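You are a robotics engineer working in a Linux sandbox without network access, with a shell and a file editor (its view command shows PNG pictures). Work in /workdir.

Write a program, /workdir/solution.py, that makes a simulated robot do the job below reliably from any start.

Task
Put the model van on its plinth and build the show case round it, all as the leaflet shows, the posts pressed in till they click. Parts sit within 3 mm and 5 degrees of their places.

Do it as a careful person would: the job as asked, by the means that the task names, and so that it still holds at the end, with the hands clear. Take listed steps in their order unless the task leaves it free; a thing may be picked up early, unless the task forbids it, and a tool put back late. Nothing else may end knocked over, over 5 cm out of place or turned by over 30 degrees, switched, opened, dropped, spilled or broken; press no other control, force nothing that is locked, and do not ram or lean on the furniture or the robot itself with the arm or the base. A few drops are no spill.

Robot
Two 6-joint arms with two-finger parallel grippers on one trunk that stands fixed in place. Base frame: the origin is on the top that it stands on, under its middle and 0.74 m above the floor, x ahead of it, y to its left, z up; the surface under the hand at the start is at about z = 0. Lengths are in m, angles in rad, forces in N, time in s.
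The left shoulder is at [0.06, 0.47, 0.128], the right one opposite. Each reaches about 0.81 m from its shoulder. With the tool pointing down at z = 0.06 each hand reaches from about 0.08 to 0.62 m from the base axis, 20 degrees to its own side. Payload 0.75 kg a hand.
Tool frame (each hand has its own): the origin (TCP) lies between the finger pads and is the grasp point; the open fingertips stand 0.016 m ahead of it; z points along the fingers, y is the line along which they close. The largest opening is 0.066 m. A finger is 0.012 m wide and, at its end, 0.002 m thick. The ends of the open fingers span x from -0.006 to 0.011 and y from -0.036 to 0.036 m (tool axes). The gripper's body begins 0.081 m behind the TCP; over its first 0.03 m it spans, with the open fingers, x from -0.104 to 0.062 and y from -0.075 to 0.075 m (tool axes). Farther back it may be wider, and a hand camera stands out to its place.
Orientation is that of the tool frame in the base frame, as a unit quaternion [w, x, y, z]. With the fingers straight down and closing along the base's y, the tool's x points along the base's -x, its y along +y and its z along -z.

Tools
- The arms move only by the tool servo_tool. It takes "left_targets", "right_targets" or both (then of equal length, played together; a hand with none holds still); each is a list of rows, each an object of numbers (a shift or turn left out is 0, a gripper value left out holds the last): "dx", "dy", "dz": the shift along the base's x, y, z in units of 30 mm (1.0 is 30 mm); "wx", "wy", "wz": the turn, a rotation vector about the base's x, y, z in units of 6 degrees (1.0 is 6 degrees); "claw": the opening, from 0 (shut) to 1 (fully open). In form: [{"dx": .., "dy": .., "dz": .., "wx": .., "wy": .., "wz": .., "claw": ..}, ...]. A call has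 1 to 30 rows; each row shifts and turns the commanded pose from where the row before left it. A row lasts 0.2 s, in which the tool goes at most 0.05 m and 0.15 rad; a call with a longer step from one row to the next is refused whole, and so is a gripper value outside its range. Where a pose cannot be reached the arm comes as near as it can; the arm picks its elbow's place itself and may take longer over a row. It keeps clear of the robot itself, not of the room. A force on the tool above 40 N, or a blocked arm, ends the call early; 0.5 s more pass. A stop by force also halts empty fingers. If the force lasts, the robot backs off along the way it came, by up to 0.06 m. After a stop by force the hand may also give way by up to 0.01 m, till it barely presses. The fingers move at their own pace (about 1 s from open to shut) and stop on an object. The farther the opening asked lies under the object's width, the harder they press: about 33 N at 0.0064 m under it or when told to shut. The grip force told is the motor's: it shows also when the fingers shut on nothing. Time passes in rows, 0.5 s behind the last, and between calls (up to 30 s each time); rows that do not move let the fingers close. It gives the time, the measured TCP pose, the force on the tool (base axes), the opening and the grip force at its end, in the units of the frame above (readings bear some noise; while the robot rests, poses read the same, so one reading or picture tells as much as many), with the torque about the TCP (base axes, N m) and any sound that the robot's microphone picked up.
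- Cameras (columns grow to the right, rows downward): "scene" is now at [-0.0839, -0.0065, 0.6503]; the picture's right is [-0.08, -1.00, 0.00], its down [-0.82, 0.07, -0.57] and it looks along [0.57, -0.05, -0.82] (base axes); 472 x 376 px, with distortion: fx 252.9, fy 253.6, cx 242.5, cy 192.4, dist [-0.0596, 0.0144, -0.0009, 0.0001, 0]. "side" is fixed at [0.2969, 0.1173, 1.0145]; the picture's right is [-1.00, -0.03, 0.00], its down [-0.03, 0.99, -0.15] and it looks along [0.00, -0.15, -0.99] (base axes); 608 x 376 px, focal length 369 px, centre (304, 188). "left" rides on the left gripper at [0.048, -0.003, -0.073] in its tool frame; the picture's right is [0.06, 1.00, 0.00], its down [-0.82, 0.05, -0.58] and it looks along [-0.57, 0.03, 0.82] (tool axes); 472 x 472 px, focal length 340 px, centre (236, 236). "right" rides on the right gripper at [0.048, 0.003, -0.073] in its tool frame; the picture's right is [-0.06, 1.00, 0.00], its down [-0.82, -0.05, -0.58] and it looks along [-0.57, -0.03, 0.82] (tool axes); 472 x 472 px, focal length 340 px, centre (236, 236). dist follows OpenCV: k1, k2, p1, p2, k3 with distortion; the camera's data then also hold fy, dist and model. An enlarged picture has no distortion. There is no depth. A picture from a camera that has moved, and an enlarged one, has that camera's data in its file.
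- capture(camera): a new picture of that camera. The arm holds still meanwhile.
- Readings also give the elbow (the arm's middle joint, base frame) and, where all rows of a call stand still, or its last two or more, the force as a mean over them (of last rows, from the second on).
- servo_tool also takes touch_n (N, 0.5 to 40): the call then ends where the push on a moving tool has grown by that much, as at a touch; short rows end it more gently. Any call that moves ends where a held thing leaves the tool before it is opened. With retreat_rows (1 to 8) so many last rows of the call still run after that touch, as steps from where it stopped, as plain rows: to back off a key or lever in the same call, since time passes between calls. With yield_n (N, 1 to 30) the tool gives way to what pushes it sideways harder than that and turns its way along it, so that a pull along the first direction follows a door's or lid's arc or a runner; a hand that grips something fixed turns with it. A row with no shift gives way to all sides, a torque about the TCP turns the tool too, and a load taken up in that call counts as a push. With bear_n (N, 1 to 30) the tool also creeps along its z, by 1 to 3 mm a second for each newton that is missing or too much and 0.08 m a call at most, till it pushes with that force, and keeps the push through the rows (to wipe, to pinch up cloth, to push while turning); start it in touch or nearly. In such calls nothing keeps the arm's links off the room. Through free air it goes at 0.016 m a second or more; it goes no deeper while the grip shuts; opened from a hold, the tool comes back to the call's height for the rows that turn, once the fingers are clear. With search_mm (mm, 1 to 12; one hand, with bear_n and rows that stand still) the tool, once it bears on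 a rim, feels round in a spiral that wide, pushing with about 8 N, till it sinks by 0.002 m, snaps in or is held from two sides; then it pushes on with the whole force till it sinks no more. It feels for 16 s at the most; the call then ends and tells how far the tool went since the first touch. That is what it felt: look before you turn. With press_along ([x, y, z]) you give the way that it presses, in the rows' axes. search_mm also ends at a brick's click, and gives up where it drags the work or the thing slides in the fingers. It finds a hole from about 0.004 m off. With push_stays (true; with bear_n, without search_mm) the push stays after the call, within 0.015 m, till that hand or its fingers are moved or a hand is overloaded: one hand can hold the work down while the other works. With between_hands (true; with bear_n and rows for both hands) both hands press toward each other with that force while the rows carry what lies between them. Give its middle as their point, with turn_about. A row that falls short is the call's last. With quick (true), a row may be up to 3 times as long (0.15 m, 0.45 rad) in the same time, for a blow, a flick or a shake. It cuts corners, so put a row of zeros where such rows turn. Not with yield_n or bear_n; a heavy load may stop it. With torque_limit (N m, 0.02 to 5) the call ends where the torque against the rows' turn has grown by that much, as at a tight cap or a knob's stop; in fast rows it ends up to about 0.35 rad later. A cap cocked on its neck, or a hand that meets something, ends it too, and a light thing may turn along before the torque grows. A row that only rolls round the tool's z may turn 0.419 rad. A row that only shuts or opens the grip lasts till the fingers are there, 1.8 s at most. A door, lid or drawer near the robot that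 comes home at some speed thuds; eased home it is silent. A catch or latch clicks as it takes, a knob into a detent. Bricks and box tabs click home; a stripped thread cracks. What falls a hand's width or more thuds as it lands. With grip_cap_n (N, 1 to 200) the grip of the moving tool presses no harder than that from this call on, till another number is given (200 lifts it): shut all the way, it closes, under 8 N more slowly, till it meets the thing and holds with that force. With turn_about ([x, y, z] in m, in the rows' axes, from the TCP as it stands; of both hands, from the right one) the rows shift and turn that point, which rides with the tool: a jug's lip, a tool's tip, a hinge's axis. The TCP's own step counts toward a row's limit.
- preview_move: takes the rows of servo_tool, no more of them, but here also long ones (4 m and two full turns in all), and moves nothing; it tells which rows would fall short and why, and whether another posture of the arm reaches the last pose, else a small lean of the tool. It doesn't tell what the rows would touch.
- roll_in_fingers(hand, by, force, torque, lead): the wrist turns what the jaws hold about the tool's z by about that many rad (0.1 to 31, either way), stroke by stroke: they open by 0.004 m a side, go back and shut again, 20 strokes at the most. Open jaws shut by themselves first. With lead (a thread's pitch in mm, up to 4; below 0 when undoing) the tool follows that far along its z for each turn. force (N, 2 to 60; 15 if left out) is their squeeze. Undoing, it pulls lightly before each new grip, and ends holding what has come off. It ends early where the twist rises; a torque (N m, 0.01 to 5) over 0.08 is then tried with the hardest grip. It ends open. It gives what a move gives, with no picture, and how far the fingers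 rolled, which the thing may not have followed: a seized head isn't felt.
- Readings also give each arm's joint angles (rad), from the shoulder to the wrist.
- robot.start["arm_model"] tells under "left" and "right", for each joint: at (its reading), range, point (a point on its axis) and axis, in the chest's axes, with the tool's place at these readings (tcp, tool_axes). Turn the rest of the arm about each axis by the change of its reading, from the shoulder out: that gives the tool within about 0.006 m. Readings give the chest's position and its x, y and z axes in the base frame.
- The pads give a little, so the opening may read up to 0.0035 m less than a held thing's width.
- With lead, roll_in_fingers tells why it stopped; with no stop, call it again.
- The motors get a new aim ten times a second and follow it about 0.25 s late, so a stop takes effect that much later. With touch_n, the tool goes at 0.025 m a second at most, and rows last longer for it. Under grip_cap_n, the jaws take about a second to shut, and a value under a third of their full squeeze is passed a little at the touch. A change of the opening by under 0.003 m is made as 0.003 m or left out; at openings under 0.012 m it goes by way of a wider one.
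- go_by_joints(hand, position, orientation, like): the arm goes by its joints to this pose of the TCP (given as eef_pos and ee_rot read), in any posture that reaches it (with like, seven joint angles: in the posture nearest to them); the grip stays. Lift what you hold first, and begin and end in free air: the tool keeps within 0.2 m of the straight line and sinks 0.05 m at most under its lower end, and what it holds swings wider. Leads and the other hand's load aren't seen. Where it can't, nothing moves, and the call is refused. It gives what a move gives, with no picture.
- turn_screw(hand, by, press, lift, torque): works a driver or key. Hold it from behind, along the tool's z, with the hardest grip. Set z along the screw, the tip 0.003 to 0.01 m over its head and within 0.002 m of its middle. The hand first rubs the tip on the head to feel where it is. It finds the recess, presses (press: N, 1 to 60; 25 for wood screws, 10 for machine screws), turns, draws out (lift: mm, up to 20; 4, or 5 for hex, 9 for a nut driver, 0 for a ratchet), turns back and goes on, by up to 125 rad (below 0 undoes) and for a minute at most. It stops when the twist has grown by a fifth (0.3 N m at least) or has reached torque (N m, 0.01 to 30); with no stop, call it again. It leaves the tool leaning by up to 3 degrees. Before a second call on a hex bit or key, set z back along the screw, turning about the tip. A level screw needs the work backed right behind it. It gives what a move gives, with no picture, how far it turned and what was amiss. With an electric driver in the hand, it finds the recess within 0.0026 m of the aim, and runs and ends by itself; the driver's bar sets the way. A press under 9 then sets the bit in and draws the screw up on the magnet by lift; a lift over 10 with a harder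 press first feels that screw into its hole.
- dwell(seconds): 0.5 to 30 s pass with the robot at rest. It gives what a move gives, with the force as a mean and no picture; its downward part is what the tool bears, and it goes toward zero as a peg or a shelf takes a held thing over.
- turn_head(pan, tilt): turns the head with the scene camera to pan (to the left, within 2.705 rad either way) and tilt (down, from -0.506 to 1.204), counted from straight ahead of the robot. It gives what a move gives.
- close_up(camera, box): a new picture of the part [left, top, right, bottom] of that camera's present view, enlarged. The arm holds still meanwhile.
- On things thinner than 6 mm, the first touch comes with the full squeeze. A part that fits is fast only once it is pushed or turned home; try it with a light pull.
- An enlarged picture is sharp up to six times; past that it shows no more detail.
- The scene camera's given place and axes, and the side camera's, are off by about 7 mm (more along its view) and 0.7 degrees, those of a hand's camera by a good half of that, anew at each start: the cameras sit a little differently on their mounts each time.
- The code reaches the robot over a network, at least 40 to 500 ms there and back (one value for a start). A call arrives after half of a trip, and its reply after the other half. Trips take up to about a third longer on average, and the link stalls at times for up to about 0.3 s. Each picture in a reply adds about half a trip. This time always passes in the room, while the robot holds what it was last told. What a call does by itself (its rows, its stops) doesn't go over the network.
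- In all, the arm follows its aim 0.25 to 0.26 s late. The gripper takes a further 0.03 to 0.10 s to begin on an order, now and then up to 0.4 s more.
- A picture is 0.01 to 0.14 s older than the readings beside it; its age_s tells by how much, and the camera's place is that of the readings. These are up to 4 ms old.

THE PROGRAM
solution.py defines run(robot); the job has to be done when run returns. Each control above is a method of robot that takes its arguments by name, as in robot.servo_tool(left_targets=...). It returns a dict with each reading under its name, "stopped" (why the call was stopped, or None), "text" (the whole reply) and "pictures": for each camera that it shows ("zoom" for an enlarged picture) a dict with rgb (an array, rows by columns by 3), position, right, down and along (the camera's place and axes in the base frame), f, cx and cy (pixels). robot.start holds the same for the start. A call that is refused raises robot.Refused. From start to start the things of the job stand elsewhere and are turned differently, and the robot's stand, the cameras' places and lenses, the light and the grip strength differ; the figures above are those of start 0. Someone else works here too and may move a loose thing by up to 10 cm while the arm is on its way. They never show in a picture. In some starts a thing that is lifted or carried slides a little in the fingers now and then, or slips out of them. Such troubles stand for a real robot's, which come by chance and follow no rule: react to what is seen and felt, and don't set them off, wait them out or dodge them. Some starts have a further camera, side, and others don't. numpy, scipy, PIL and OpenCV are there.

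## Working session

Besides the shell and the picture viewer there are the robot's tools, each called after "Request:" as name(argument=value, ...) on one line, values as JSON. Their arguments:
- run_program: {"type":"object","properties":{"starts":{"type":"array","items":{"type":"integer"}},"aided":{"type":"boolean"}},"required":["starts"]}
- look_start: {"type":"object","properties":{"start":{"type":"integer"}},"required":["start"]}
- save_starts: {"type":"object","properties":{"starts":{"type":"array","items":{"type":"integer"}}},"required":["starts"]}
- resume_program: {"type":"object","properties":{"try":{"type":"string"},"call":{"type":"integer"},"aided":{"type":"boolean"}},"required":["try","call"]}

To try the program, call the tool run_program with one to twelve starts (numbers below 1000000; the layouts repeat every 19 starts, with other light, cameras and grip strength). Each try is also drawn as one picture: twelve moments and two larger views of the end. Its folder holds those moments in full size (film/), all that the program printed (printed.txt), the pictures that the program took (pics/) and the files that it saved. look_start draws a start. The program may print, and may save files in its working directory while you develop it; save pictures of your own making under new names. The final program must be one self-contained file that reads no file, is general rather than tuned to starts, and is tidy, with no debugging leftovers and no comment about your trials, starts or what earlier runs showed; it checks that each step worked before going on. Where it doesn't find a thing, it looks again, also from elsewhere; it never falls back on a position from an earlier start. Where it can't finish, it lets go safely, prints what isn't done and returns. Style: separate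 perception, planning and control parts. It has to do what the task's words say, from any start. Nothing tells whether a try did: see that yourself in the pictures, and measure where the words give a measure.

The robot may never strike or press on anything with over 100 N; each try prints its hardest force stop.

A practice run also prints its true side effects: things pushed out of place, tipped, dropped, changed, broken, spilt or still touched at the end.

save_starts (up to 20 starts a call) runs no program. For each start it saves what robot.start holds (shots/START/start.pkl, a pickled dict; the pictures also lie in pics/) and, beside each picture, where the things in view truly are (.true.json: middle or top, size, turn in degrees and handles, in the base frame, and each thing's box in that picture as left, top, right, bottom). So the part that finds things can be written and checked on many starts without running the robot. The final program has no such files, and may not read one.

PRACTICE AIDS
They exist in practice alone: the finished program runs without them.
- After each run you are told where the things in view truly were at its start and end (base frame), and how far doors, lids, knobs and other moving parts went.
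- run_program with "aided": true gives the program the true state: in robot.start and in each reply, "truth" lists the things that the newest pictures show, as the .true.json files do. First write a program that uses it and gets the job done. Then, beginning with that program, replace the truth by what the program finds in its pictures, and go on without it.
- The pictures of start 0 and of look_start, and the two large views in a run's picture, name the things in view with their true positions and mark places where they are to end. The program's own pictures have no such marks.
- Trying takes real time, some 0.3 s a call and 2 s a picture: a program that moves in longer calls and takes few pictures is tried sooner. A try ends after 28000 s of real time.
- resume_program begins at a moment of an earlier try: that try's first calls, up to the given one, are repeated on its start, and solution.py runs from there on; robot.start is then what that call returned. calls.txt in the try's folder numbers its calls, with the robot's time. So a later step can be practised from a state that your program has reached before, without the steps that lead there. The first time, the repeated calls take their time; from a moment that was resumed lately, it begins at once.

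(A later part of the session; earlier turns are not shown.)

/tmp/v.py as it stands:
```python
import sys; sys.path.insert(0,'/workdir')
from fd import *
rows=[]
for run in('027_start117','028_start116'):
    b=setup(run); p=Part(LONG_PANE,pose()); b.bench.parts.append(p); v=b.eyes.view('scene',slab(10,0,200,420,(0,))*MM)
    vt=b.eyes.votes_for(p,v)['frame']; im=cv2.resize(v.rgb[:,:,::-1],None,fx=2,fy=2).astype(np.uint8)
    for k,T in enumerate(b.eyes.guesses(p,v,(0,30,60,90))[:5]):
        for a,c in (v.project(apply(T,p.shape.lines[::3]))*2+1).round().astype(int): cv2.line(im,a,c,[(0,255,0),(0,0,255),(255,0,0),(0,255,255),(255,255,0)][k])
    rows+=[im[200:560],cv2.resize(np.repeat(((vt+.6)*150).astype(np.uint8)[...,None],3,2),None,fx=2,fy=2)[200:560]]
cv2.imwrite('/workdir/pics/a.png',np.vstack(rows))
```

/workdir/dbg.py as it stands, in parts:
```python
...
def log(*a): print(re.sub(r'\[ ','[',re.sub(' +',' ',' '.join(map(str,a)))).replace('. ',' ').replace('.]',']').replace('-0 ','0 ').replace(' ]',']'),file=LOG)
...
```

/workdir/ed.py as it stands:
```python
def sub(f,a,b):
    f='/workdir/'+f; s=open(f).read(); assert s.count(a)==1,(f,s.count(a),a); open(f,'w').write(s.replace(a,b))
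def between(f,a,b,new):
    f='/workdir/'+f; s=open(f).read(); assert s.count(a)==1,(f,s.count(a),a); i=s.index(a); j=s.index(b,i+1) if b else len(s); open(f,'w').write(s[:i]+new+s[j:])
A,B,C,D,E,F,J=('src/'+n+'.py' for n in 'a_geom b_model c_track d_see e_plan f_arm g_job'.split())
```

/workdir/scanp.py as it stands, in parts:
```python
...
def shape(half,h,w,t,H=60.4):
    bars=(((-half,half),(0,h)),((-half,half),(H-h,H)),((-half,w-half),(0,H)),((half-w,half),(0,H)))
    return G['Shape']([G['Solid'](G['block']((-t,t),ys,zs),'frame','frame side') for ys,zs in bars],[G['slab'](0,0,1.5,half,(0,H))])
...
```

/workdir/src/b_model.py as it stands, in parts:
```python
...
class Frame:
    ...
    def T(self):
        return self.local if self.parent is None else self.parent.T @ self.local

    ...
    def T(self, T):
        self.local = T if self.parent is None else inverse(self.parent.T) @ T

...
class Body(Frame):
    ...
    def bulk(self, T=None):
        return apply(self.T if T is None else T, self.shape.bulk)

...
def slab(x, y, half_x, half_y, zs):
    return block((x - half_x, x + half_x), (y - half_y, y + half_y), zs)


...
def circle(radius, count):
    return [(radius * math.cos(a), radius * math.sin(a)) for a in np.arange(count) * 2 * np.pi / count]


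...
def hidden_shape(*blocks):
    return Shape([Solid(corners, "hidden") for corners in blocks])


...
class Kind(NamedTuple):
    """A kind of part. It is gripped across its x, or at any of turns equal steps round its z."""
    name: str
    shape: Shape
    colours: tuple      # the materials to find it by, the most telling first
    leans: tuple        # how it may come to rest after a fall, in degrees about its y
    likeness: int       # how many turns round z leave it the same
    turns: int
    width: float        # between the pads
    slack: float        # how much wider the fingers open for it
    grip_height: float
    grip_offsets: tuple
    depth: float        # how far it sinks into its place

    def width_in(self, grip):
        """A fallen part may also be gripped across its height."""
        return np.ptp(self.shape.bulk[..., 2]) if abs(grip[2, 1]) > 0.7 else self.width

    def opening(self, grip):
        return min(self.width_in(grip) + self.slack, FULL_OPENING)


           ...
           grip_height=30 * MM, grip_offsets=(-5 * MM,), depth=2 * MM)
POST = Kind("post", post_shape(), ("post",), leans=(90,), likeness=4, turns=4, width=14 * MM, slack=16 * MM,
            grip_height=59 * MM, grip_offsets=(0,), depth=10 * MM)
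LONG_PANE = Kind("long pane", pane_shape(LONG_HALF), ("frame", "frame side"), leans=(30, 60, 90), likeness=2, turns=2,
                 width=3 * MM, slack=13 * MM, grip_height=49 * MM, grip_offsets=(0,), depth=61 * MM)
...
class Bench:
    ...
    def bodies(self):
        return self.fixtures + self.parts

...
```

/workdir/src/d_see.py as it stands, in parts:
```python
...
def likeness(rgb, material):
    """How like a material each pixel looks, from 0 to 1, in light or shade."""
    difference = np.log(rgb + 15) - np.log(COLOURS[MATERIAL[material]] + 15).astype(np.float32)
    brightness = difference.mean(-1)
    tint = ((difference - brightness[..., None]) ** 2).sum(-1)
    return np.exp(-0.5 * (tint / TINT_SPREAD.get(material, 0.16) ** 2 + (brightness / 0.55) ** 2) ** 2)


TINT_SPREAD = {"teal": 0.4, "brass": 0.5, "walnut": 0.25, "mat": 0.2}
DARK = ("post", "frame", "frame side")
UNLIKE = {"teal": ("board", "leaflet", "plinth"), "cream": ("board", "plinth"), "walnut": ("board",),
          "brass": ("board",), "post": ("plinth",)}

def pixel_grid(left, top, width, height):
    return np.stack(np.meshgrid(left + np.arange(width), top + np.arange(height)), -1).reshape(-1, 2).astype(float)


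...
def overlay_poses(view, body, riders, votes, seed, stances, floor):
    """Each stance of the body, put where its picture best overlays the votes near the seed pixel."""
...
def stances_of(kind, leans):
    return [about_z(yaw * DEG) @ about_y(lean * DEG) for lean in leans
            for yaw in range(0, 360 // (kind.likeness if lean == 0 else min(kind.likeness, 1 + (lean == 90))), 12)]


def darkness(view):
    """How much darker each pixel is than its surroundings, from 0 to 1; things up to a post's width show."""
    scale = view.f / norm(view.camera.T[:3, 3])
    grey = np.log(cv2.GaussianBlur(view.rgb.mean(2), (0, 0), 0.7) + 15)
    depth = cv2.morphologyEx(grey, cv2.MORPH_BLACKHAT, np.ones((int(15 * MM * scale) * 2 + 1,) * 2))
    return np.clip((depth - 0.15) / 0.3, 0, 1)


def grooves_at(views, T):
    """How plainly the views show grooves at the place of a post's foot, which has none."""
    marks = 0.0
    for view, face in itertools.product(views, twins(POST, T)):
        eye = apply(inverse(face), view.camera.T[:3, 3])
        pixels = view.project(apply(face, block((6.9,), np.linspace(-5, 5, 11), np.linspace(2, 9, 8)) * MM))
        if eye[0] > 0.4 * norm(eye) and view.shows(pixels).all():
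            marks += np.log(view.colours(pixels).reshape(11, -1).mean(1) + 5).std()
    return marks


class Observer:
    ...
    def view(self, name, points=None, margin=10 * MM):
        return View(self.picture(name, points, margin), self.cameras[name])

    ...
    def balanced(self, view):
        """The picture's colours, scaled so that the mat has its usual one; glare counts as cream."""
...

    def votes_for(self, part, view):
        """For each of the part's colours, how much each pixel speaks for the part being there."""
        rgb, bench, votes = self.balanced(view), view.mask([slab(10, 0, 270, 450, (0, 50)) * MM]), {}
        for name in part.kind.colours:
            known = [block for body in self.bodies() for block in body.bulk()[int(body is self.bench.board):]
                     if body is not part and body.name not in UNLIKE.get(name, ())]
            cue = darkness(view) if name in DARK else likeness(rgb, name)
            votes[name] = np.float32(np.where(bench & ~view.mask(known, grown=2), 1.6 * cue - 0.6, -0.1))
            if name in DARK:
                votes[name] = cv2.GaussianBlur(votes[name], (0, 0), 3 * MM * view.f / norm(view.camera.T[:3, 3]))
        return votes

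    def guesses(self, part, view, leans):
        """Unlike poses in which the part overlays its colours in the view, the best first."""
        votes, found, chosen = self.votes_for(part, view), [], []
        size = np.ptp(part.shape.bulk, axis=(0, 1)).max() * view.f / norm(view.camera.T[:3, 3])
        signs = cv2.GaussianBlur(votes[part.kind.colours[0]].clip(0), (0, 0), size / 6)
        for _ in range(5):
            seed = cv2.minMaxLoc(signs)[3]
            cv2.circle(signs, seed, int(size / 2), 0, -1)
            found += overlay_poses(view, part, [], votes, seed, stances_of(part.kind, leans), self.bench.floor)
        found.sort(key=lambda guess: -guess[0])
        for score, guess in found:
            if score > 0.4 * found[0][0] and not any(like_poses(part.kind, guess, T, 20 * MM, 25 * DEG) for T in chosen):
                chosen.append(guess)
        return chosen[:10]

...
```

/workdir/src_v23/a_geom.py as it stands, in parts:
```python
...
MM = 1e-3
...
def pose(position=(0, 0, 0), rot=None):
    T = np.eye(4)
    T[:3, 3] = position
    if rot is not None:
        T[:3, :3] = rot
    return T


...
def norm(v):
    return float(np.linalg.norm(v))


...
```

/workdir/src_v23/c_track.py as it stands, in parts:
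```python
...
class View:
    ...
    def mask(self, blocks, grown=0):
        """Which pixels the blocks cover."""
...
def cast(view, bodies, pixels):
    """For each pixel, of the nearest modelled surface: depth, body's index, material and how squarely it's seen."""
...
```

View /workdir/pics/a.png

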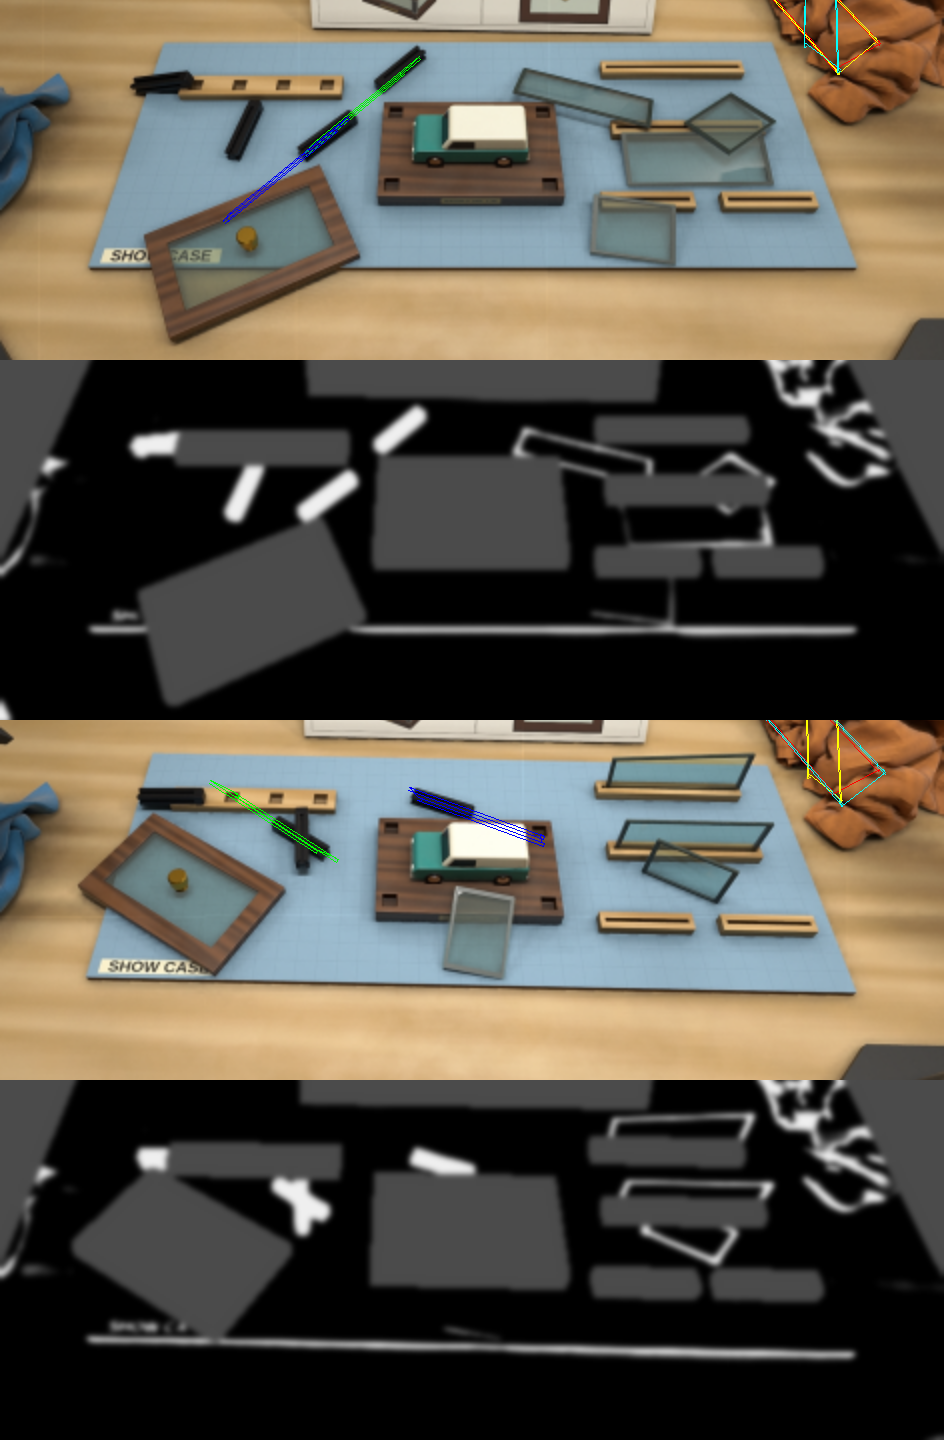

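```bash
cd /workdir && cat > e10.py <<'EOF'
from ed import *
between(D,'def darkness(view)','def grooves_at','')
between(D,'    def votes_for(self','        found.sort(','''    def colour_votes(self, part, view):
        """For each of the part's colours, how much each pixel speaks for the part being there."""
        rgb, bench, votes = self.balanced(view), view.mask([slab(10, 0, 270, 450, (0, 50)) * MM]), {}
        for name in part.kind.colours:
            known = [block for body in self.bodies() for block in body.bulk()
                     if body is not part and body.name not in ("board",) + UNLIKE.get(name, ())]
            free = bench & ~view.mask(known, grown=2)
            votes[name] = np.float32(np.where(free, 1.6 * likeness(rgb, name) - 0.6, -0.1))
        return votes

    def stranger_votes(self, part, view):
        """How much each pixel speaks for a thing that isn't expected there."""
        fixtures = self.bench.fixtures[:2]
        expected = cast(view, fixtures, pixel_grid(0, 0, *view.size))[2].reshape(view.size[::-1])
        known = [block for body in self.bodies() if body not in fixtures + [part] for block in body.bulk()]
        free = view.mask([slab(10, 0, 220, 385, (0, 30)) * MM]) & ~view.mask(known, grown=1)
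        colours, votes = np.log(view.rgb + 15), np.full(expected.shape, -0.1, np.float32)
        for material in np.unique(expected[free]):
            inside = free & (cv2.erode(np.uint8(expected == material), np.ones((3, 3))) > 0)
            if inside.any():
                change = colours[inside] - np.median(colours[inside], axis=0)
                size = np.hypot(change.mean(1), 4 * change.std(1))
                votes[inside] = np.clip((size - 0.25) / 0.1, -1, 1)
        return {"hidden": votes}

    def guesses(self, part, view, leans):
        """Unlike poses in which the part's picture, or without colours its outline, best overlays the votes."""
        if part.kind.colours:
            body, votes = part, self.colour_votes(part, view)
        else:
            body, votes = Body("outline", hidden_shape(*part.shape.bulk / MM), pose()), self.stranger_votes(part, view)
        size = np.ptp(part.shape.bulk, axis=(0, 1)).max() * view.f / norm(view.camera.T[:3, 3])
        signs, found, chosen = cv2.GaussianBlur(next(iter(votes.values())).clip(0), (0, 0), size / 6), [], []
        for _ in range(5):
            seed = cv2.minMaxLoc(signs)[3]
            cv2.circle(signs, seed, int(size / 2), 0, -1)
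            found += overlay_poses(view, body, [], votes, seed, stances_of(part.kind, leans), self.bench.floor)
''')
between(D,'DARK = (','def pixel_grid','''UNLIKE = {"teal": ("leaflet", "plinth"), "cream": ("plinth",)}


''')
sub(B,'("post",), leans','(), leans'); sub(B,'("frame", "frame side"), leans','(), leans')
sub(B,'# the materials to find it by, the most telling first','# the materials to find it by, if any, the most telling first')
EOF
python e10.py; sed -i "s/b.eyes.votes_for(p,v)\['frame'\]/b.eyes.stranger_votes(p,v)['hidden']/; s/(vt+.6)\*150/(vt+1)*127/; s/for run in(.*/for run in('027_start117','028_start116'):/" /tmp/v.py; python /tmp/v.py; python fd.py
```

```text
027_start117 post [369. 225.  15.] err [-0.5 -0.3  0.3] lean 90 z [-1.   0.2  0. ] 0.73 0.40 0.87 0.45 0.45 0.70 0.80 0.45 0.66 0.45 4s
027_start117 post [361. 133.  15.] err [ 0.3 -0.1  0.4] lean 90 z [-0.7  0.7  0. ] 0.73 0.43 0.45 0.36 0.42 0.44 0.60 0.44 0.48 0.34 4s
027_start117 post [454.  59.  16.] err [ 1.1 -0.1  0.5] lean 90 z [ 0.7 -0.7  0. ] 0.41 0.44 0.40 0.70 0.76 0.40 0.63 0.42 0.50 0.38 4s
027_start117 post [440. 336.   9.] err [ 10.7   6.8 -12.2] lean 104 z [ 0.1  1.  -0.2] 0.43 0.45 0.63 0.23 0.73 0.39 0.27 0.63 0.34 0.45 4s
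027_start117 long pane [ 330. -258.   16.] err [ 0.2 -0.4 -0.3] lean 77 z [1.  0.  0.2] 0.79 0.66 0.30 0.80 0.20 0.61 0.75 0.78 0.79 0.51 7s
027_start117 long pane [ 411. -149.   20.] err [1.9 0.3 0.3] lean 68 z [-0.9  0.3  0.4] 0.40 0.66 0.67 0.64 0.66 0.60 0.26 0.47 0.50 0.34 9s
027_start117 short pane [ 248. -179.   17.] err [ 0.3 -0.4  0.1] lean 77 z [ 1.  -0.2  0.2] 0.74 0.74 0.57 0.74 0.39 0.37 0.32 0.57 0.74 0.75 8s
027_start117 short pane [ 372. -302.   24.] err [ 0.6  0.2 -0.3] lean 81 z [-0.8 -0.6  0.2] 0.89 0.89 0.50 0.52 0.38 0.48 0.50 0.31 0.89 0.45 5s
028_start116 post NOT FOUND ['0.21', '0.20', '0.26', '0.24', '0.28', '0.26', '0.20', '0.30', '0.55', '0.30']
028_start116 long pane [294. -86.  34.] err [-74.2 218.8  -5.7] lean 87 z [0.2 1.  0.1] 0.66 0.60 0.53 0.21 0.24 0.19 0.29 0.20 0.29 0.24 5s
028_start116 long pane NOT FOUND ['0.21', '0.16', '0.18', '0.33', '0.19', '0.32', '0.25', '0.26', '0.25', '0.30']
028_start116 short pane [ 328. -294.   38.] err [ 1.  -0.2 -1.3] lean 0 z [ 0. -0.  1.] 0.25 0.28 0.26 0.36 0.80 0.29 0.30 0.31 0.27 0.17 6s
028_start116 short pane NOT FOUND ['0.26', '0.22', '0.31', '0.13', '0.31', '0.29', '0.16', '0.19', '0.32', '0.38']
029_start112 post [461. 182.  19.] err [ 3.3  2.  -3.1] lean 95 z [ 0.5 -0.9 -0.1] 0.32 0.33 0.43 0.30 0.37 0.24 0.32 0.47 0.31 0.67 6s
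029_start112 post [400. 313.  16.] err [ 4.   3.  -5.7] lean 91 z [-0.8  0.6 -0. ] 0.32 0.29 0.57 0.66 0.36 0.46 0.39 0.42 0.28 0.35 5s
029_start112 post NOT FOUND ['0.32', '0.25', '0.41', '0.25', '0.41', '0.33', '0.44', '0.31', '0.52', '0.34']
029_start112 long pane [388. -95.  29.] err [ 0.1 -1.  -0.8] lean 90 z [1. 0. 0.] 0.91 2s
029_start112 long pane [ 424. -176.   26.] err [ 0.2 -1.  -0.5] lean 54 z [0.8 0.  0.6] 0.22 0.34 0.32 0.38 0.17 0.39 0.20 0.83 0.22 0.83 8s
029_start112 short pane [ 333. -146.   16.] err [ 1.1 -0.7 -0.5] lean 75 z [-0.   1.   0.3] 0.74 0.33 0.35 0.73 0.27 0.36 0.37 0.19 0.41 0.18 7s
029_start112 short pane [ 281. -199.   39.] err [ 0.7 -0.3 -1. ] lean 0 z [-0. -0.  1.] 0.73 0.33 0.40 0.35 0.41 0.39 0.36 0.37 0.38 0.44 5s
```

View /workdir/pics/a.png

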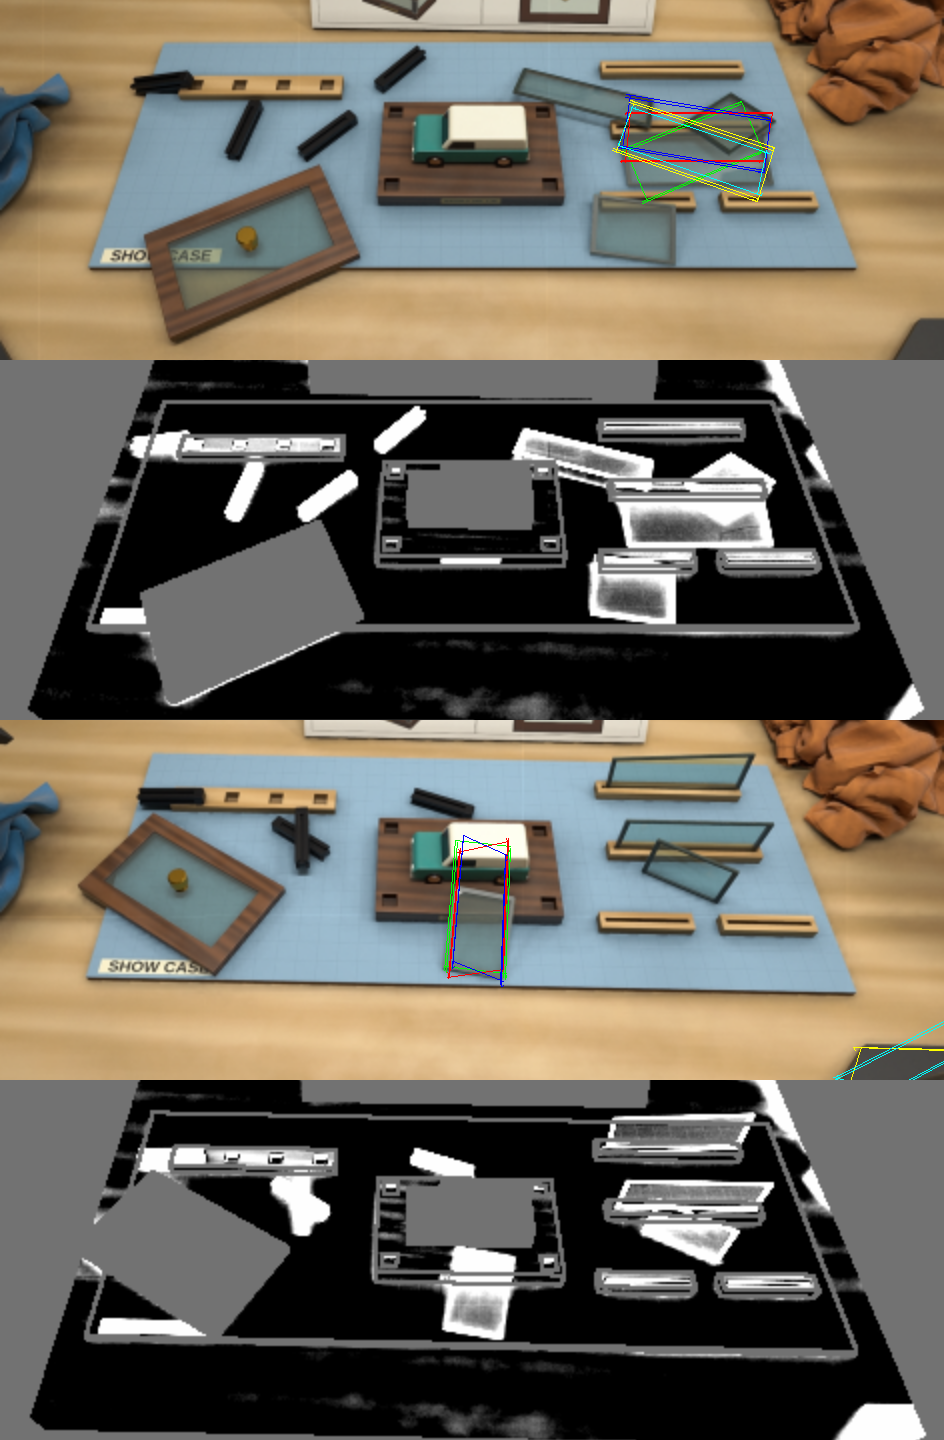

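```bash
cd /workdir && ls && wc -l src/*.py && cat build.py ed.py x2.py res.sh sm.sh
```

```text
__pycache__
bdm.py
bp.py
build.py
cal_arm.py
cal_b.py
cal_b2.py
cal_f.py
cal_lid.py
cal_step.py
cal_van.py
calib.py
cams.pkl
cams2.pkl
dbg.py
dev.py
drop.py
e10.py
e4.py
e5.py
e6.py
e7.py
e8.py
e9.py
ed.py
exp_head.py
fb.py
fd.py
ff.pkl
ff.py
fr.py
hs.py
ideal.py
lk
lk.py
mont.py
mt.py
nom.py
old
ov_van.py
pics
plan3.py
plm.sh
plot.py
pr.py
rec.py
rect.py
replay.py
res.sh
rl.py
rnd.py
rp
rp19
runs
scanp.py
scanq.py
shapes_dev.py
shares.py
shots
slips.py
sm.sh
snapf.py
solution.py
src
src_v19
src_v21
src_v23
start0
summ.py
t1.py
t2.py
t3.py
t_kin.py
tq.py
x1.py
x2.py
x3.py
x4.py
  154 src/a_geom.py
  307 src/b_model.py
  317 src/c_track.py
  484 src/d_see.py
  209 src/e_plan.py
  157 src/f_arm.py
  238 src/g_job.py
 1866 total
import glob,sys
def source(): return ''.join(open(f).read() for f in sorted(glob.glob('/workdir/src/*.py')))
if __name__=='__main__':
    s=source()
    if len(sys.argv)>1: s+='\n\n'+open(sys.argv[1]).read()
    open('/workdir/solution.py','w').write(s); compile(s,'solution.py','exec'); print(len(s.split('\n')),'lines')
def sub(f,a,b):
    f='/workdir/'+f; s=open(f).read(); assert s.count(a)==1,(f,s.count(a),a); open(f,'w').write(s.replace(a,b))
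def between(f,a,b,new):
    f='/workdir/'+f; s=open(f).read(); assert s.count(a)==1,(f,s.count(a),a); i=s.index(a); j=s.index(b,i+1) if b else len(s); open(f,'w').write(s[:i]+new+s[j:])
A,B,C,D,E,F,J=('src/'+n+'.py' for n in 'a_geom b_model c_track d_see e_plan f_arm g_job'.split())
exec(open('/workdir/dbg.py').read())
#!/bin/bash
# res.sh RUN CALL : builds a solution.py that resumes from a saved state
cat > /tmp/res.py <<EOF
exec(open('/workdir/dbg.py').read())
def run(robot):
    b=load(recorded(robot),'$1',$2)
    ${3:-b.build()}
EOF
python build.py /tmp/res.py
#!/bin/bash
# sm.sh DIR : short summary of a try
grep -E '^(PICK|END|PRESS|TROUBLE in (pick|put|press|audit|recover|hand)|RECO|AUDIT| !!|#[0-9]+ find )' runs/$1/o.txt | sed -E 's/; the commanded pose is now the measured one//; s/ toolz.*//; s/servo_tool //' | cut -c1-${2:-130}
```

```bash
cd /workdir && cat src/a_geom.py src/b_model.py
```

```text
"""Puts the model van on its plinth and builds the show case round it.

Parts of this file:
  geometry    poses and the arms' kinematics
  models      shapes of the kit's parts and of the hand
  perception  fits those shapes to the edges in the pictures
  planning    picks hand, grasp and route for each part
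  control     moves the arms and carries out the leaflet's steps

World poses are 4 x 4 matrices in the board's frame: the origin lies on the table under the
plinth's middle, x points away from the name plate, y to the left, z up.
"""
import collections
import contextlib
import itertools
import math
import re
from typing import NamedTuple

import cv2
import numpy as np
from scipy.ndimage import gaussian_filter1d, maximum_filter1d
from scipy.spatial import ConvexHull
from scipy.spatial.transform import Rotation

MM = 1e-3
DEG = np.pi / 180
UP = np.array([0.0, 0.0, 1.0])


# ======================================================================================
# Geometry
# ======================================================================================

def turn(vector):
    return cv2.Rodrigues(np.asarray(vector, float))[0]


def about_y(angle):
    c, s = math.cos(angle), math.sin(angle)
    return np.array([[c, 0, s], [0, 1, 0], [-s, 0, c]])


def about_z(angle):
    c, s = math.cos(angle), math.sin(angle)
    return np.array([[c, -s, 0], [s, c, 0], [0, 0, 1]])


def turn_vector(rot):
    return Rotation.from_matrix(rot).as_rotvec()


def pose(position=(0, 0, 0), rot=None):
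    T = np.eye(4)
    T[:3, 3] = position
    if rot is not None:
        T[:3, :3] = rot
    return T


def flat_pose(x, y, z, yaw=0.0):
    return pose((x, y, z), about_z(yaw))


def inverse(T):
    return pose(-T[:3, :3].T @ T[:3, 3], T[:3, :3].T)


def apply(T, points):
    return np.asarray(points, float) @ T[:3, :3].T + T[:3, 3]


def shifted(T, shift):
    return pose(T[:3, 3] + shift, T[:3, :3])


def raised(T, height):
    return shifted(T, (0, 0, height))


def nudged(T, step):
    """T shifted by step[:3] and turned about its own origin by step[3:], in the outer axes."""
    return pose(T[:3, 3] + step[:3], turn(step[3:]) @ T[:3, :3])


def gap(goal, T):
    """The step that nudges T to goal."""
    return np.r_[goal[:3, 3] - T[:3, 3], turn_vector(goal[:3, :3] @ T[:3, :3].T)]


def local_step(step):
    return pose(step[:3], turn(step[3:]))


def cross_matrix(v):
    return np.array([[0, -v[2], v[1]], [v[2], 0, -v[0]], [-v[1], v[0], 0]])


def nearest_rotation(matrix):
    u, _, vt = np.linalg.svd(matrix)
    return u @ vt


def yaw_of(T):
    return np.arctan2(T[1, 0] - T[0, 1], T[0, 0] + T[1, 1])


def lean_of(T):
    return np.arccos(np.clip(T[2, 2], -1, 1))


def norm(v):
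    return float(np.linalg.norm(v))


def spread(shift, angle):
    """Six standard deviations, from a shift's and a turn's (one number or three each)."""
    return np.r_[np.broadcast_to(shift, 3), np.broadcast_to(angle, 3)].astype(float)


class Kinematics:
    """An arm in the base frame. Its joints: waist, shoulder, elbow, forearm roll, wrist bend, wrist roll."""

    def __init__(self, model, chest):
        self.shoulder, elbow, wrist = (np.array(model["point"])[k] + chest for k in (1, 3, 5))
        self.lengths = norm(elbow - self.shoulder), norm(wrist - elbow), norm(model["tcp"] + chest - wrist)

    def chain(self, q):
        """The frames of upper arm, forearm and tool, each with its z along the link."""
        upper = pose(self.shoulder, about_z(q[0]) @ about_y(q[1]))
        fore = upper @ pose((0, 0, self.lengths[0]), about_y(q[2]) @ about_z(q[3]))
        wrist = fore @ pose((0, 0, self.lengths[1]), about_y(q[4]) @ about_z(q[5]))
        return upper, fore, wrist @ pose((0, 0, self.lengths[2]))

    def forward(self, q):
        return self.chain(q)[2]

    def jacobian(self, q):
        upper, fore, tool = self.chain(q)
        wrist = apply(fore, (0, 0, self.lengths[1]))
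        points = np.array([self.shoulder, self.shoulder, fore[:3, 3], wrist, wrist, wrist])
        axes = np.array([UP, upper[:3, 1], upper[:3, 1], fore[:3, 2], fore[:3, 1], tool[:3, 2]])
        return np.vstack([np.cross(axes, tool[:3, 3] - points).T, axes.T])

    def solve(self, tool):
        """The joint angles with the elbow up; out of reach, those of the stretched arm."""
        upper, fore, hand = self.lengths
        x, y, z = tool[:3, 3] - hand * tool[:3, 2] - self.shoulder
        elbow = math.acos(max(-1, min(1, (x * x + y * y + z * z - upper ** 2 - fore ** 2) / (2 * upper * fore))))
        shoulder = math.atan2(math.hypot(x, y), z) - math.atan2(fore * math.sin(elbow), upper + fore * math.cos(elbow))
        waist = math.atan2(y, x)
        rest = (about_z(waist) @ about_y(shoulder + elbow)).T @ tool[:3, :3]
        return np.array([waist, shoulder, elbow, math.atan2(rest[1, 2], rest[0, 2]),
                         math.acos(max(-1, min(1, rest[2, 2]))), math.atan2(rest[2, 1], -rest[2, 0])])


# ======================================================================================
# Models
# ======================================================================================

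MATERIALS = {
    "room": (190, 165, 125), "mat": (150, 185, 220), "rim": (70, 55, 35), "paper": (215, 215, 210),
    "walnut": (112, 78, 58), "walnut side": (55, 45, 42), "hole": (45, 30, 22),
    "beech": (205, 168, 115), "beech side": (115, 92, 55), "post": (24, 27, 32), "finger": (48, 46, 43),
    "frame": (76, 80, 72), "frame side": (34, 38, 34), "teal": (32, 105, 100), "cream": (225, 217, 203),
    "tyre": (22, 22, 24), "hub": (160, 175, 190), "brass": (140, 98, 18), "glass": (120, 145, 150),
    "hidden": (0, 0, 0),
}
MATERIAL = {name: k for k, name in enumerate(MATERIALS)}
COLOURS = np.array(list(MATERIALS.values()), float)


def edge_tables():
    """For each pair of materials: the direction of the change in colour, and how far to trust it."""
    change = COLOURS[None] - COLOURS[:, None]
    grey = change.mean(2, keepdims=True)
    contrast = grey + 2.5 * (change - grey)
    contrast /= np.linalg.norm(contrast, axis=2, keepdims=True) + 1e-9
    trust = (np.linalg.norm(change, axis=2) > 45).astype(float)
    for first, second, value in (
            ("room", "beech", 0), ("room", "beech side", 0), ("room", "cream", 0), ("paper", "mat", 0),
            ("walnut side", "mat", 0.15), ("beech side", "mat", 0.15), ("walnut side", "walnut", 0),
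            ("rim", "room", 0.1), ("hole", "walnut", 0.3), ("frame", "post", 0.3), ("frame", "tyre", 0.3),
            ("frame", "frame side", 0.3), ("frame", "walnut side", 0), ("frame", "teal", 0.3),
            ("frame side", "walnut", 0.5), ("glass", "mat", 0), ("hidden", None, 0)):
        rows, columns = MATERIAL[first], slice(None) if second is None else MATERIAL[second]
        trust[rows, columns] = trust[columns, rows] = value
    return contrast, trust


CONTRAST, EDGE_TRUST = edge_tables()


class Solid:
    """A convex solid round some corners (mm); side is the material of the faces that don't look up."""

    def __init__(self, corners, material, side=None, traced=True):
        self.corners = np.asarray(corners, float) * MM
        hull = ConvexHull(self.corners)
        planes, face = np.unique(np.round(hull.equations, 6) + 0.0, axis=0, return_inverse=True)
        self.normals, self.offsets = planes[:, :3], -planes[:, 3]
        self.materials = MATERIAL[material], MATERIAL[side or material]
        pairs = {tuple(sorted(np.delete(simplex, k))) for i, simplex in enumerate(hull.simplices) for k in range(3)
                 if face[i] != face[hull.neighbors[i, k]]}
        self.lines = self.corners[np.array(sorted(pairs))] if traced and material != "hidden" else np.zeros((0, 2, 3))


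class Shape:
    """Solids for looking at, lines to trace besides their edges, and eight-cornered blocks to keep clear of."""

    def __init__(self, solids, bulk=None, lines=()):
        self.solids = solids
        self.lines = np.concatenate([solid.lines for solid in solids] + [np.reshape(lines, (-1, 2, 3)) * MM])
        self.bulk = np.array([solid.corners for solid in solids]) if bulk is None else np.array(bulk, float) * MM
        corners = self.bulk.reshape(-1, 3)
        self.middle = (corners.min(0) + corners.max(0)) / 2


class Frame:
    """A pose that may ride on another frame."""

    def __init__(self, T, parent=None):
        self.parent, self.local = parent, np.array(T)

    @property
    def T(self):
        return self.local if self.parent is None else self.parent.T @ self.local

    @T.setter
    def T(self, T):
        self.local = T if self.parent is None else inverse(self.parent.T) @ T

    def rides_on(self, frame):
        return self is frame or (self.parent is not None and self.parent.rides_on(frame))

    def attach(self, parent):
        T, self.parent = self.T, parent
        self.T = T


class Body(Frame):
    def __init__(self, name, shape, T, parent=None):
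        super().__init__(T, parent)
        self.name, self.shape = name, shape

    def bulk(self, T=None):
        return apply(self.T if T is None else T, self.shape.bulk)

    def corners(self, T=None):
        return self.bulk(T).reshape(-1, 3)

    def middle(self):
        return apply(self.T, self.shape.middle)


def block(xs, ys, zs):
    return np.array(list(itertools.product(xs, ys, zs)), float)


def slab(x, y, half_x, half_y, zs):
    return block((x - half_x, x + half_x), (y - half_y, y + half_y), zs)


def rounded(half_x, rear, front, z, radius):
    """The corners of a level rectangle with rounded corners."""
    return [(side * (half_x - a), y, z) for side in (-1, 1)
            for a, b in ((0, radius), (0.3 * radius, 0.3 * radius), (radius, 0)) for y in (rear + b, front - b)]


def circle(radius, count):
    return [(radius * math.cos(a), radius * math.sin(a)) for a in np.arange(count) * 2 * np.pi / count]


# The kit's measures, in millimetres.
MAT_TOP, PLINTH_TOP, RACK_FLOOR, SOCKET_FLOOR, CASE_TOP = 8, 28, 9, 18, 89
SOCKETS = ((45, -80), (-45, -80), (45, 80), (-45, 80))
POST_RACK = ((90, 161), (90, 211), (90, 261), (90, 311))
LONG_RACKS, SHORT_RACKS = ((30, -236), (115, -236)), ((-58, -178), (-58, -300))
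LONG_HALF, SHORT_HALF, PANE_HEIGHT, POST_HEIGHT = 75.4, 40.4, 60.4, 72


def board_shape():
    racks = [slab(90, 236, 13.95, 91.9, (MAT_TOP, 19))]
    racks += [slab(x, y, 8.92, half + 6.45, (MAT_TOP, 21))
              for places, half in ((LONG_RACKS, LONG_HALF), (SHORT_RACKS, SHORT_HALF)) for x, y in places]
    return Shape([Solid(slab(20, 0, 144.8, 369.7, (0, MAT_TOP)), "mat", "rim")]
                 + [Solid(rack, "beech", "beech side") for rack in racks])


def plinth_shape():
    body = slab(0, 0, 58.9, 93.9, (MAT_TOP, PLINTH_TOP))
    holes = [Solid(slab(x, y, 7.55, 7.55, (PLINTH_TOP - 1, PLINTH_TOP + 0.002)), "hole") for x, y in SOCKETS]
    return Shape([Solid(body, "walnut", "walnut side")] + holes, [body])


def leaflet_shape():
    sheet = [(x + behind, y, z) for x, z in ((0, 1), (152, 264)) for y in (-210, 210) for behind in (0, 2)]
    return Shape([Solid(sheet, "paper")])


def post_shape():
    """A foot, and on it a core with four ribs; the grooves between them widen at the top."""
    ribs = [np.vstack([block((2 * a, 6.88 * a), (2 * b, 6.88 * b), (11, POST_HEIGHT - 4)),
                       block((3.25 * a, 6.88 * a), (3.25 * b, 6.88 * b), (POST_HEIGHT,))])
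            for a in (-1, 1) for b in (-1, 1)]
    trunk = [slab(0, 0, 6.88, 6.88, (0, 11)), slab(0, 0, 3.25, 3.25, (11, POST_HEIGHT))]
    return Shape([Solid(corners, "post") for corners in trunk + ribs], [slab(0, 0, 7, 7, (0, POST_HEIGHT))])


def pane_shape(half):
    """The dark frame that runs round inside the glass."""
    bars = (((-half, half), (1.5, 4)), ((-half, half), (57.1, 59.5)),
            ((-half, 4.4 - half), (1.5, 59.5)), ((half - 4.4, half), (1.5, 59.5)))
    return Shape([Solid(block((-1.6, 1.6), ys, zs), "frame", "frame side") for ys, zs in bars],
                 [slab(0, 0, 1.5, half, (0, PANE_HEIGHT))])


def lid_shape():
    frame = slab(0, 0, 56.1, 91.1, (0, 9.5))
    knob = [(x, y, z) for radius, z in ((7.5, 9.5), (9.2, 27), (8.7, 29.5)) for x, y in circle(radius, 16)]
    return Shape([Solid(frame, "walnut", "walnut side"), Solid(slab(0, 0, 36.6, 71.6, (8.5, 9.502)), "glass"),
                  Solid(knob, "brass")], [frame, slab(0, 0, 9, 9, (9.5, 30))])


def van_shape():
    """The van with its bonnet toward y and its origin on the ground between the wheels."""
    body = rounded(22.9, -59.2, 57.7, 7.7, 2) + rounded(22.9, -59.2, 57.7, 23.3, 2) + rounded(22.9, -59.2, 49.2, 28, 2)
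    cabin = rounded(21.5, -58.4, 28.1, 28, 3) + rounded(21.5, -55.6, 20.1, 44.4, 3) + rounded(19.4, -53.5, 18, 46.5, 3)
    screen = [(x, y - inset, z) for x in (-17.6, 17.6) for y, z in ((28.12, 28), (21.24, 42.1)) for inset in (0, 1)]
    solids = [Solid(body, "teal"), Solid(cabin, "cream"), Solid(screen, "tyre")]
    solids += [Solid(slab(0, y, 21, 2, (7, 12)), "hidden") for y in (-60, 59)]
    for side in (-1, 1):
        window = ((-5.1, 29.5), (22.4, 29.5), (-5.1, 41.5), (16.6, 41.5))
        solids.append(Solid([(side * x, y, z) for x in (20.5, 21.51) for y, z in window], "tyre"))
        for axle in (-35.1, 35.1):
            for radius, xs, material in ((9.1, (17, 23.95), "tyre"), (6.3, (23, 23.96), "hub")):
                solids.append(Solid([(side * x, axle + y, 9.3 + z) for x in xs for y, z in circle(radius, 12)], material))
    return Shape(solids, [block((-24, 24), (-62, 60), (0, 28)), block((-21.5, 21.5), (-58, 28), (28, 47))])


def finger_shape(side):
    """A finger in the hand's frame, with the hand shut."""
    tip = np.array([(7.9, 0, 14.4), (-2.04, 0, 14.4), (7.9, 1.7, 14.4), (-2.04, 1.7, 14.4)]) * (1, side, 1)
    base = np.array([(31.5, 6.6, -50), (-25.65, 6.6, -50), (20.35, 30.8, -50), (-14.5, 30.8, -50)]) * (1, side, 1)
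    slant = base - tip
    return Shape([Solid(np.vstack([tip, tip + 1.27 * slant]), "finger", traced=False)],
                 lines=[tip[:2], (tip[1], tip[1] + 0.6 * slant[1]), (tip[2], tip[2] + 0.4 * slant[2])])


def hidden_shape(*blocks):
    return Shape([Solid(corners, "hidden") for corners in blocks])


BOARD, PLINTH, LEAFLET = board_shape(), plinth_shape(), leaflet_shape()
FULL_OPENING = 66 * MM
FINGERS = {side: finger_shape(side) for side in (-1, 1)}
PALM = hidden_shape(block((-35, 35), (-75, 75), (-115, -81)), block((-104, -30), (-28, 28), (-135, -81)),
                    block((30, 62), (-22, 22), (-115, -78)), block((-40, 35), (-40, 40), (-235, -115)))
UPPER_ARM, FOREARM = hidden_shape(slab(-10, 0, 55, 45, (0, 330))), hidden_shape(slab(0, 0, 32, 42, (-30, 320)))


class Kind(NamedTuple):
    """A kind of part. It is gripped across its x, or at any of turns equal steps round its z."""
    name: str
    shape: Shape
    colours: tuple      # the materials to find it by, if any, the most telling first
    leans: tuple        # how it may come to rest after a fall, in degrees about its y
    likeness: int       # how many turns round z leave it the same
    turns: int
    width: float        # between the pads
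    slack: float        # how much wider the fingers open for it
    grip_height: float
    grip_offsets: tuple
    depth: float        # how far it sinks into its place

    def width_in(self, grip):
        """A fallen part may also be gripped across its height."""
        return np.ptp(self.shape.bulk[..., 2]) if abs(grip[2, 1]) > 0.7 else self.width

    def opening(self, grip):
        return min(self.width_in(grip) + self.slack, FULL_OPENING)


VAN = Kind("van", van_shape(), ("teal", "cream"), leans=(90, -90), likeness=1, turns=2, width=45 * MM, slack=17 * MM,
           grip_height=30 * MM, grip_offsets=(-5 * MM,), depth=2 * MM)
POST = Kind("post", post_shape(), (), leans=(90,), likeness=4, turns=4, width=14 * MM, slack=16 * MM,
            grip_height=59 * MM, grip_offsets=(0,), depth=10 * MM)
LONG_PANE = Kind("long pane", pane_shape(LONG_HALF), (), leans=(30, 60, 90), likeness=2, turns=2,
                 width=3 * MM, slack=13 * MM, grip_height=49 * MM, grip_offsets=(0,), depth=61 * MM)
SHORT_PANE = LONG_PANE._replace(name="short pane", shape=pane_shape(SHORT_HALF), grip_offsets=(0, -15 * MM, 15 * MM))
LID = Kind("lid", lid_shape(), ("walnut", "brass"), leans=(), likeness=2, turns=24, width=18 * MM, slack=22 * MM,
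           grip_height=28 * MM, grip_offsets=(0,), depth=4 * MM)


class Part(Body):
    def __init__(self, kind, T, parent=None):
        super().__init__(kind.name, kind.shape, T, parent)
        self.kind, self.installed, self.grip = kind, False, None

    def drift(self):
        """How far the part lies off its planned grip, in the hand's axes."""
        return gap(self.local @ self.grip, pose())

    def between_pads(self):
        """Its pose in the hand as the pads set it: straight between them, unless it is plainly wedged askew."""
        if norm(self.drift()[[3, 5]]) > 4 * DEG:
            return self.local
        return local_step(self.drift() * (1, 0, 1, 0, 1, 0)) @ inverse(self.grip)


def spot(x, y, z, yaw=0.0):
    return flat_pose(x * MM, y * MM, z * MM, yaw)


class Place(Frame):
    """Where the leaflet wants a part, on the plinth."""

    def __init__(self, name, kind, T, plinth):
        super().__init__(T, plinth)
        self.name, self.kind, self.part, self.clicked = name, kind, None, False

    def done(self):
        return self.part is not None and (self.clicked or self.kind is not POST)


CORNERS = ("back right", "front right", "back left", "front left")
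LEAFLET_ORDER = ([("van", VAN, spot(0, 1, PLINTH_TOP - 2))]
                 + [(f"{corner} post", POST, spot(x, y, SOCKET_FLOOR)) for corner, (x, y) in zip(CORNERS, SOCKETS)]
                 + [("back pane", LONG_PANE, spot(45, 0, PLINTH_TOP)),
                    ("left pane", SHORT_PANE, spot(0, 80, PLINTH_TOP, 90 * DEG)),
                    ("right pane", SHORT_PANE, spot(0, -80, PLINTH_TOP, 90 * DEG)),
                    ("front pane", LONG_PANE, spot(-45, 0, PLINTH_TOP)),
                    ("lid", LID, spot(0, 0, CASE_TOP - 4))])


class Bench:
    """What is believed to be where."""

    def __init__(self):
        self.board = Body("board", BOARD, pose())
        self.plinth = Body("plinth", PLINTH, pose(), self.board)
        self.fixtures = [self.board, self.plinth]
        self.parts = [Part(kind, spot(x, y, RACK_FLOOR), self.board) for kind, places in (
            (POST, POST_RACK), (LONG_PANE, LONG_RACKS), (SHORT_PANE, SHORT_RACKS)) for x, y in places]
        self.places = [Place(*step, self.plinth) for step in LEAFLET_ORDER]

    def loose(self, kind):
        return [part for part in self.parts if part.kind is kind and not part.installed]

    def next_place(self):
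        return next((place for place in self.places if not place.done()), None)

    def bodies(self):
        return self.fixtures + self.parts

    def floor(self, point):
        """The height of the plinth, the mat or the table under a point."""
        for corners in (self.plinth.corners(), self.board.bulk()[0]):
            if (point[:2] > corners.min(0)[:2]).all() and (point[:2] < corners.max(0)[:2]).all():
                return corners[:, 2].max()
        return 0.0
```

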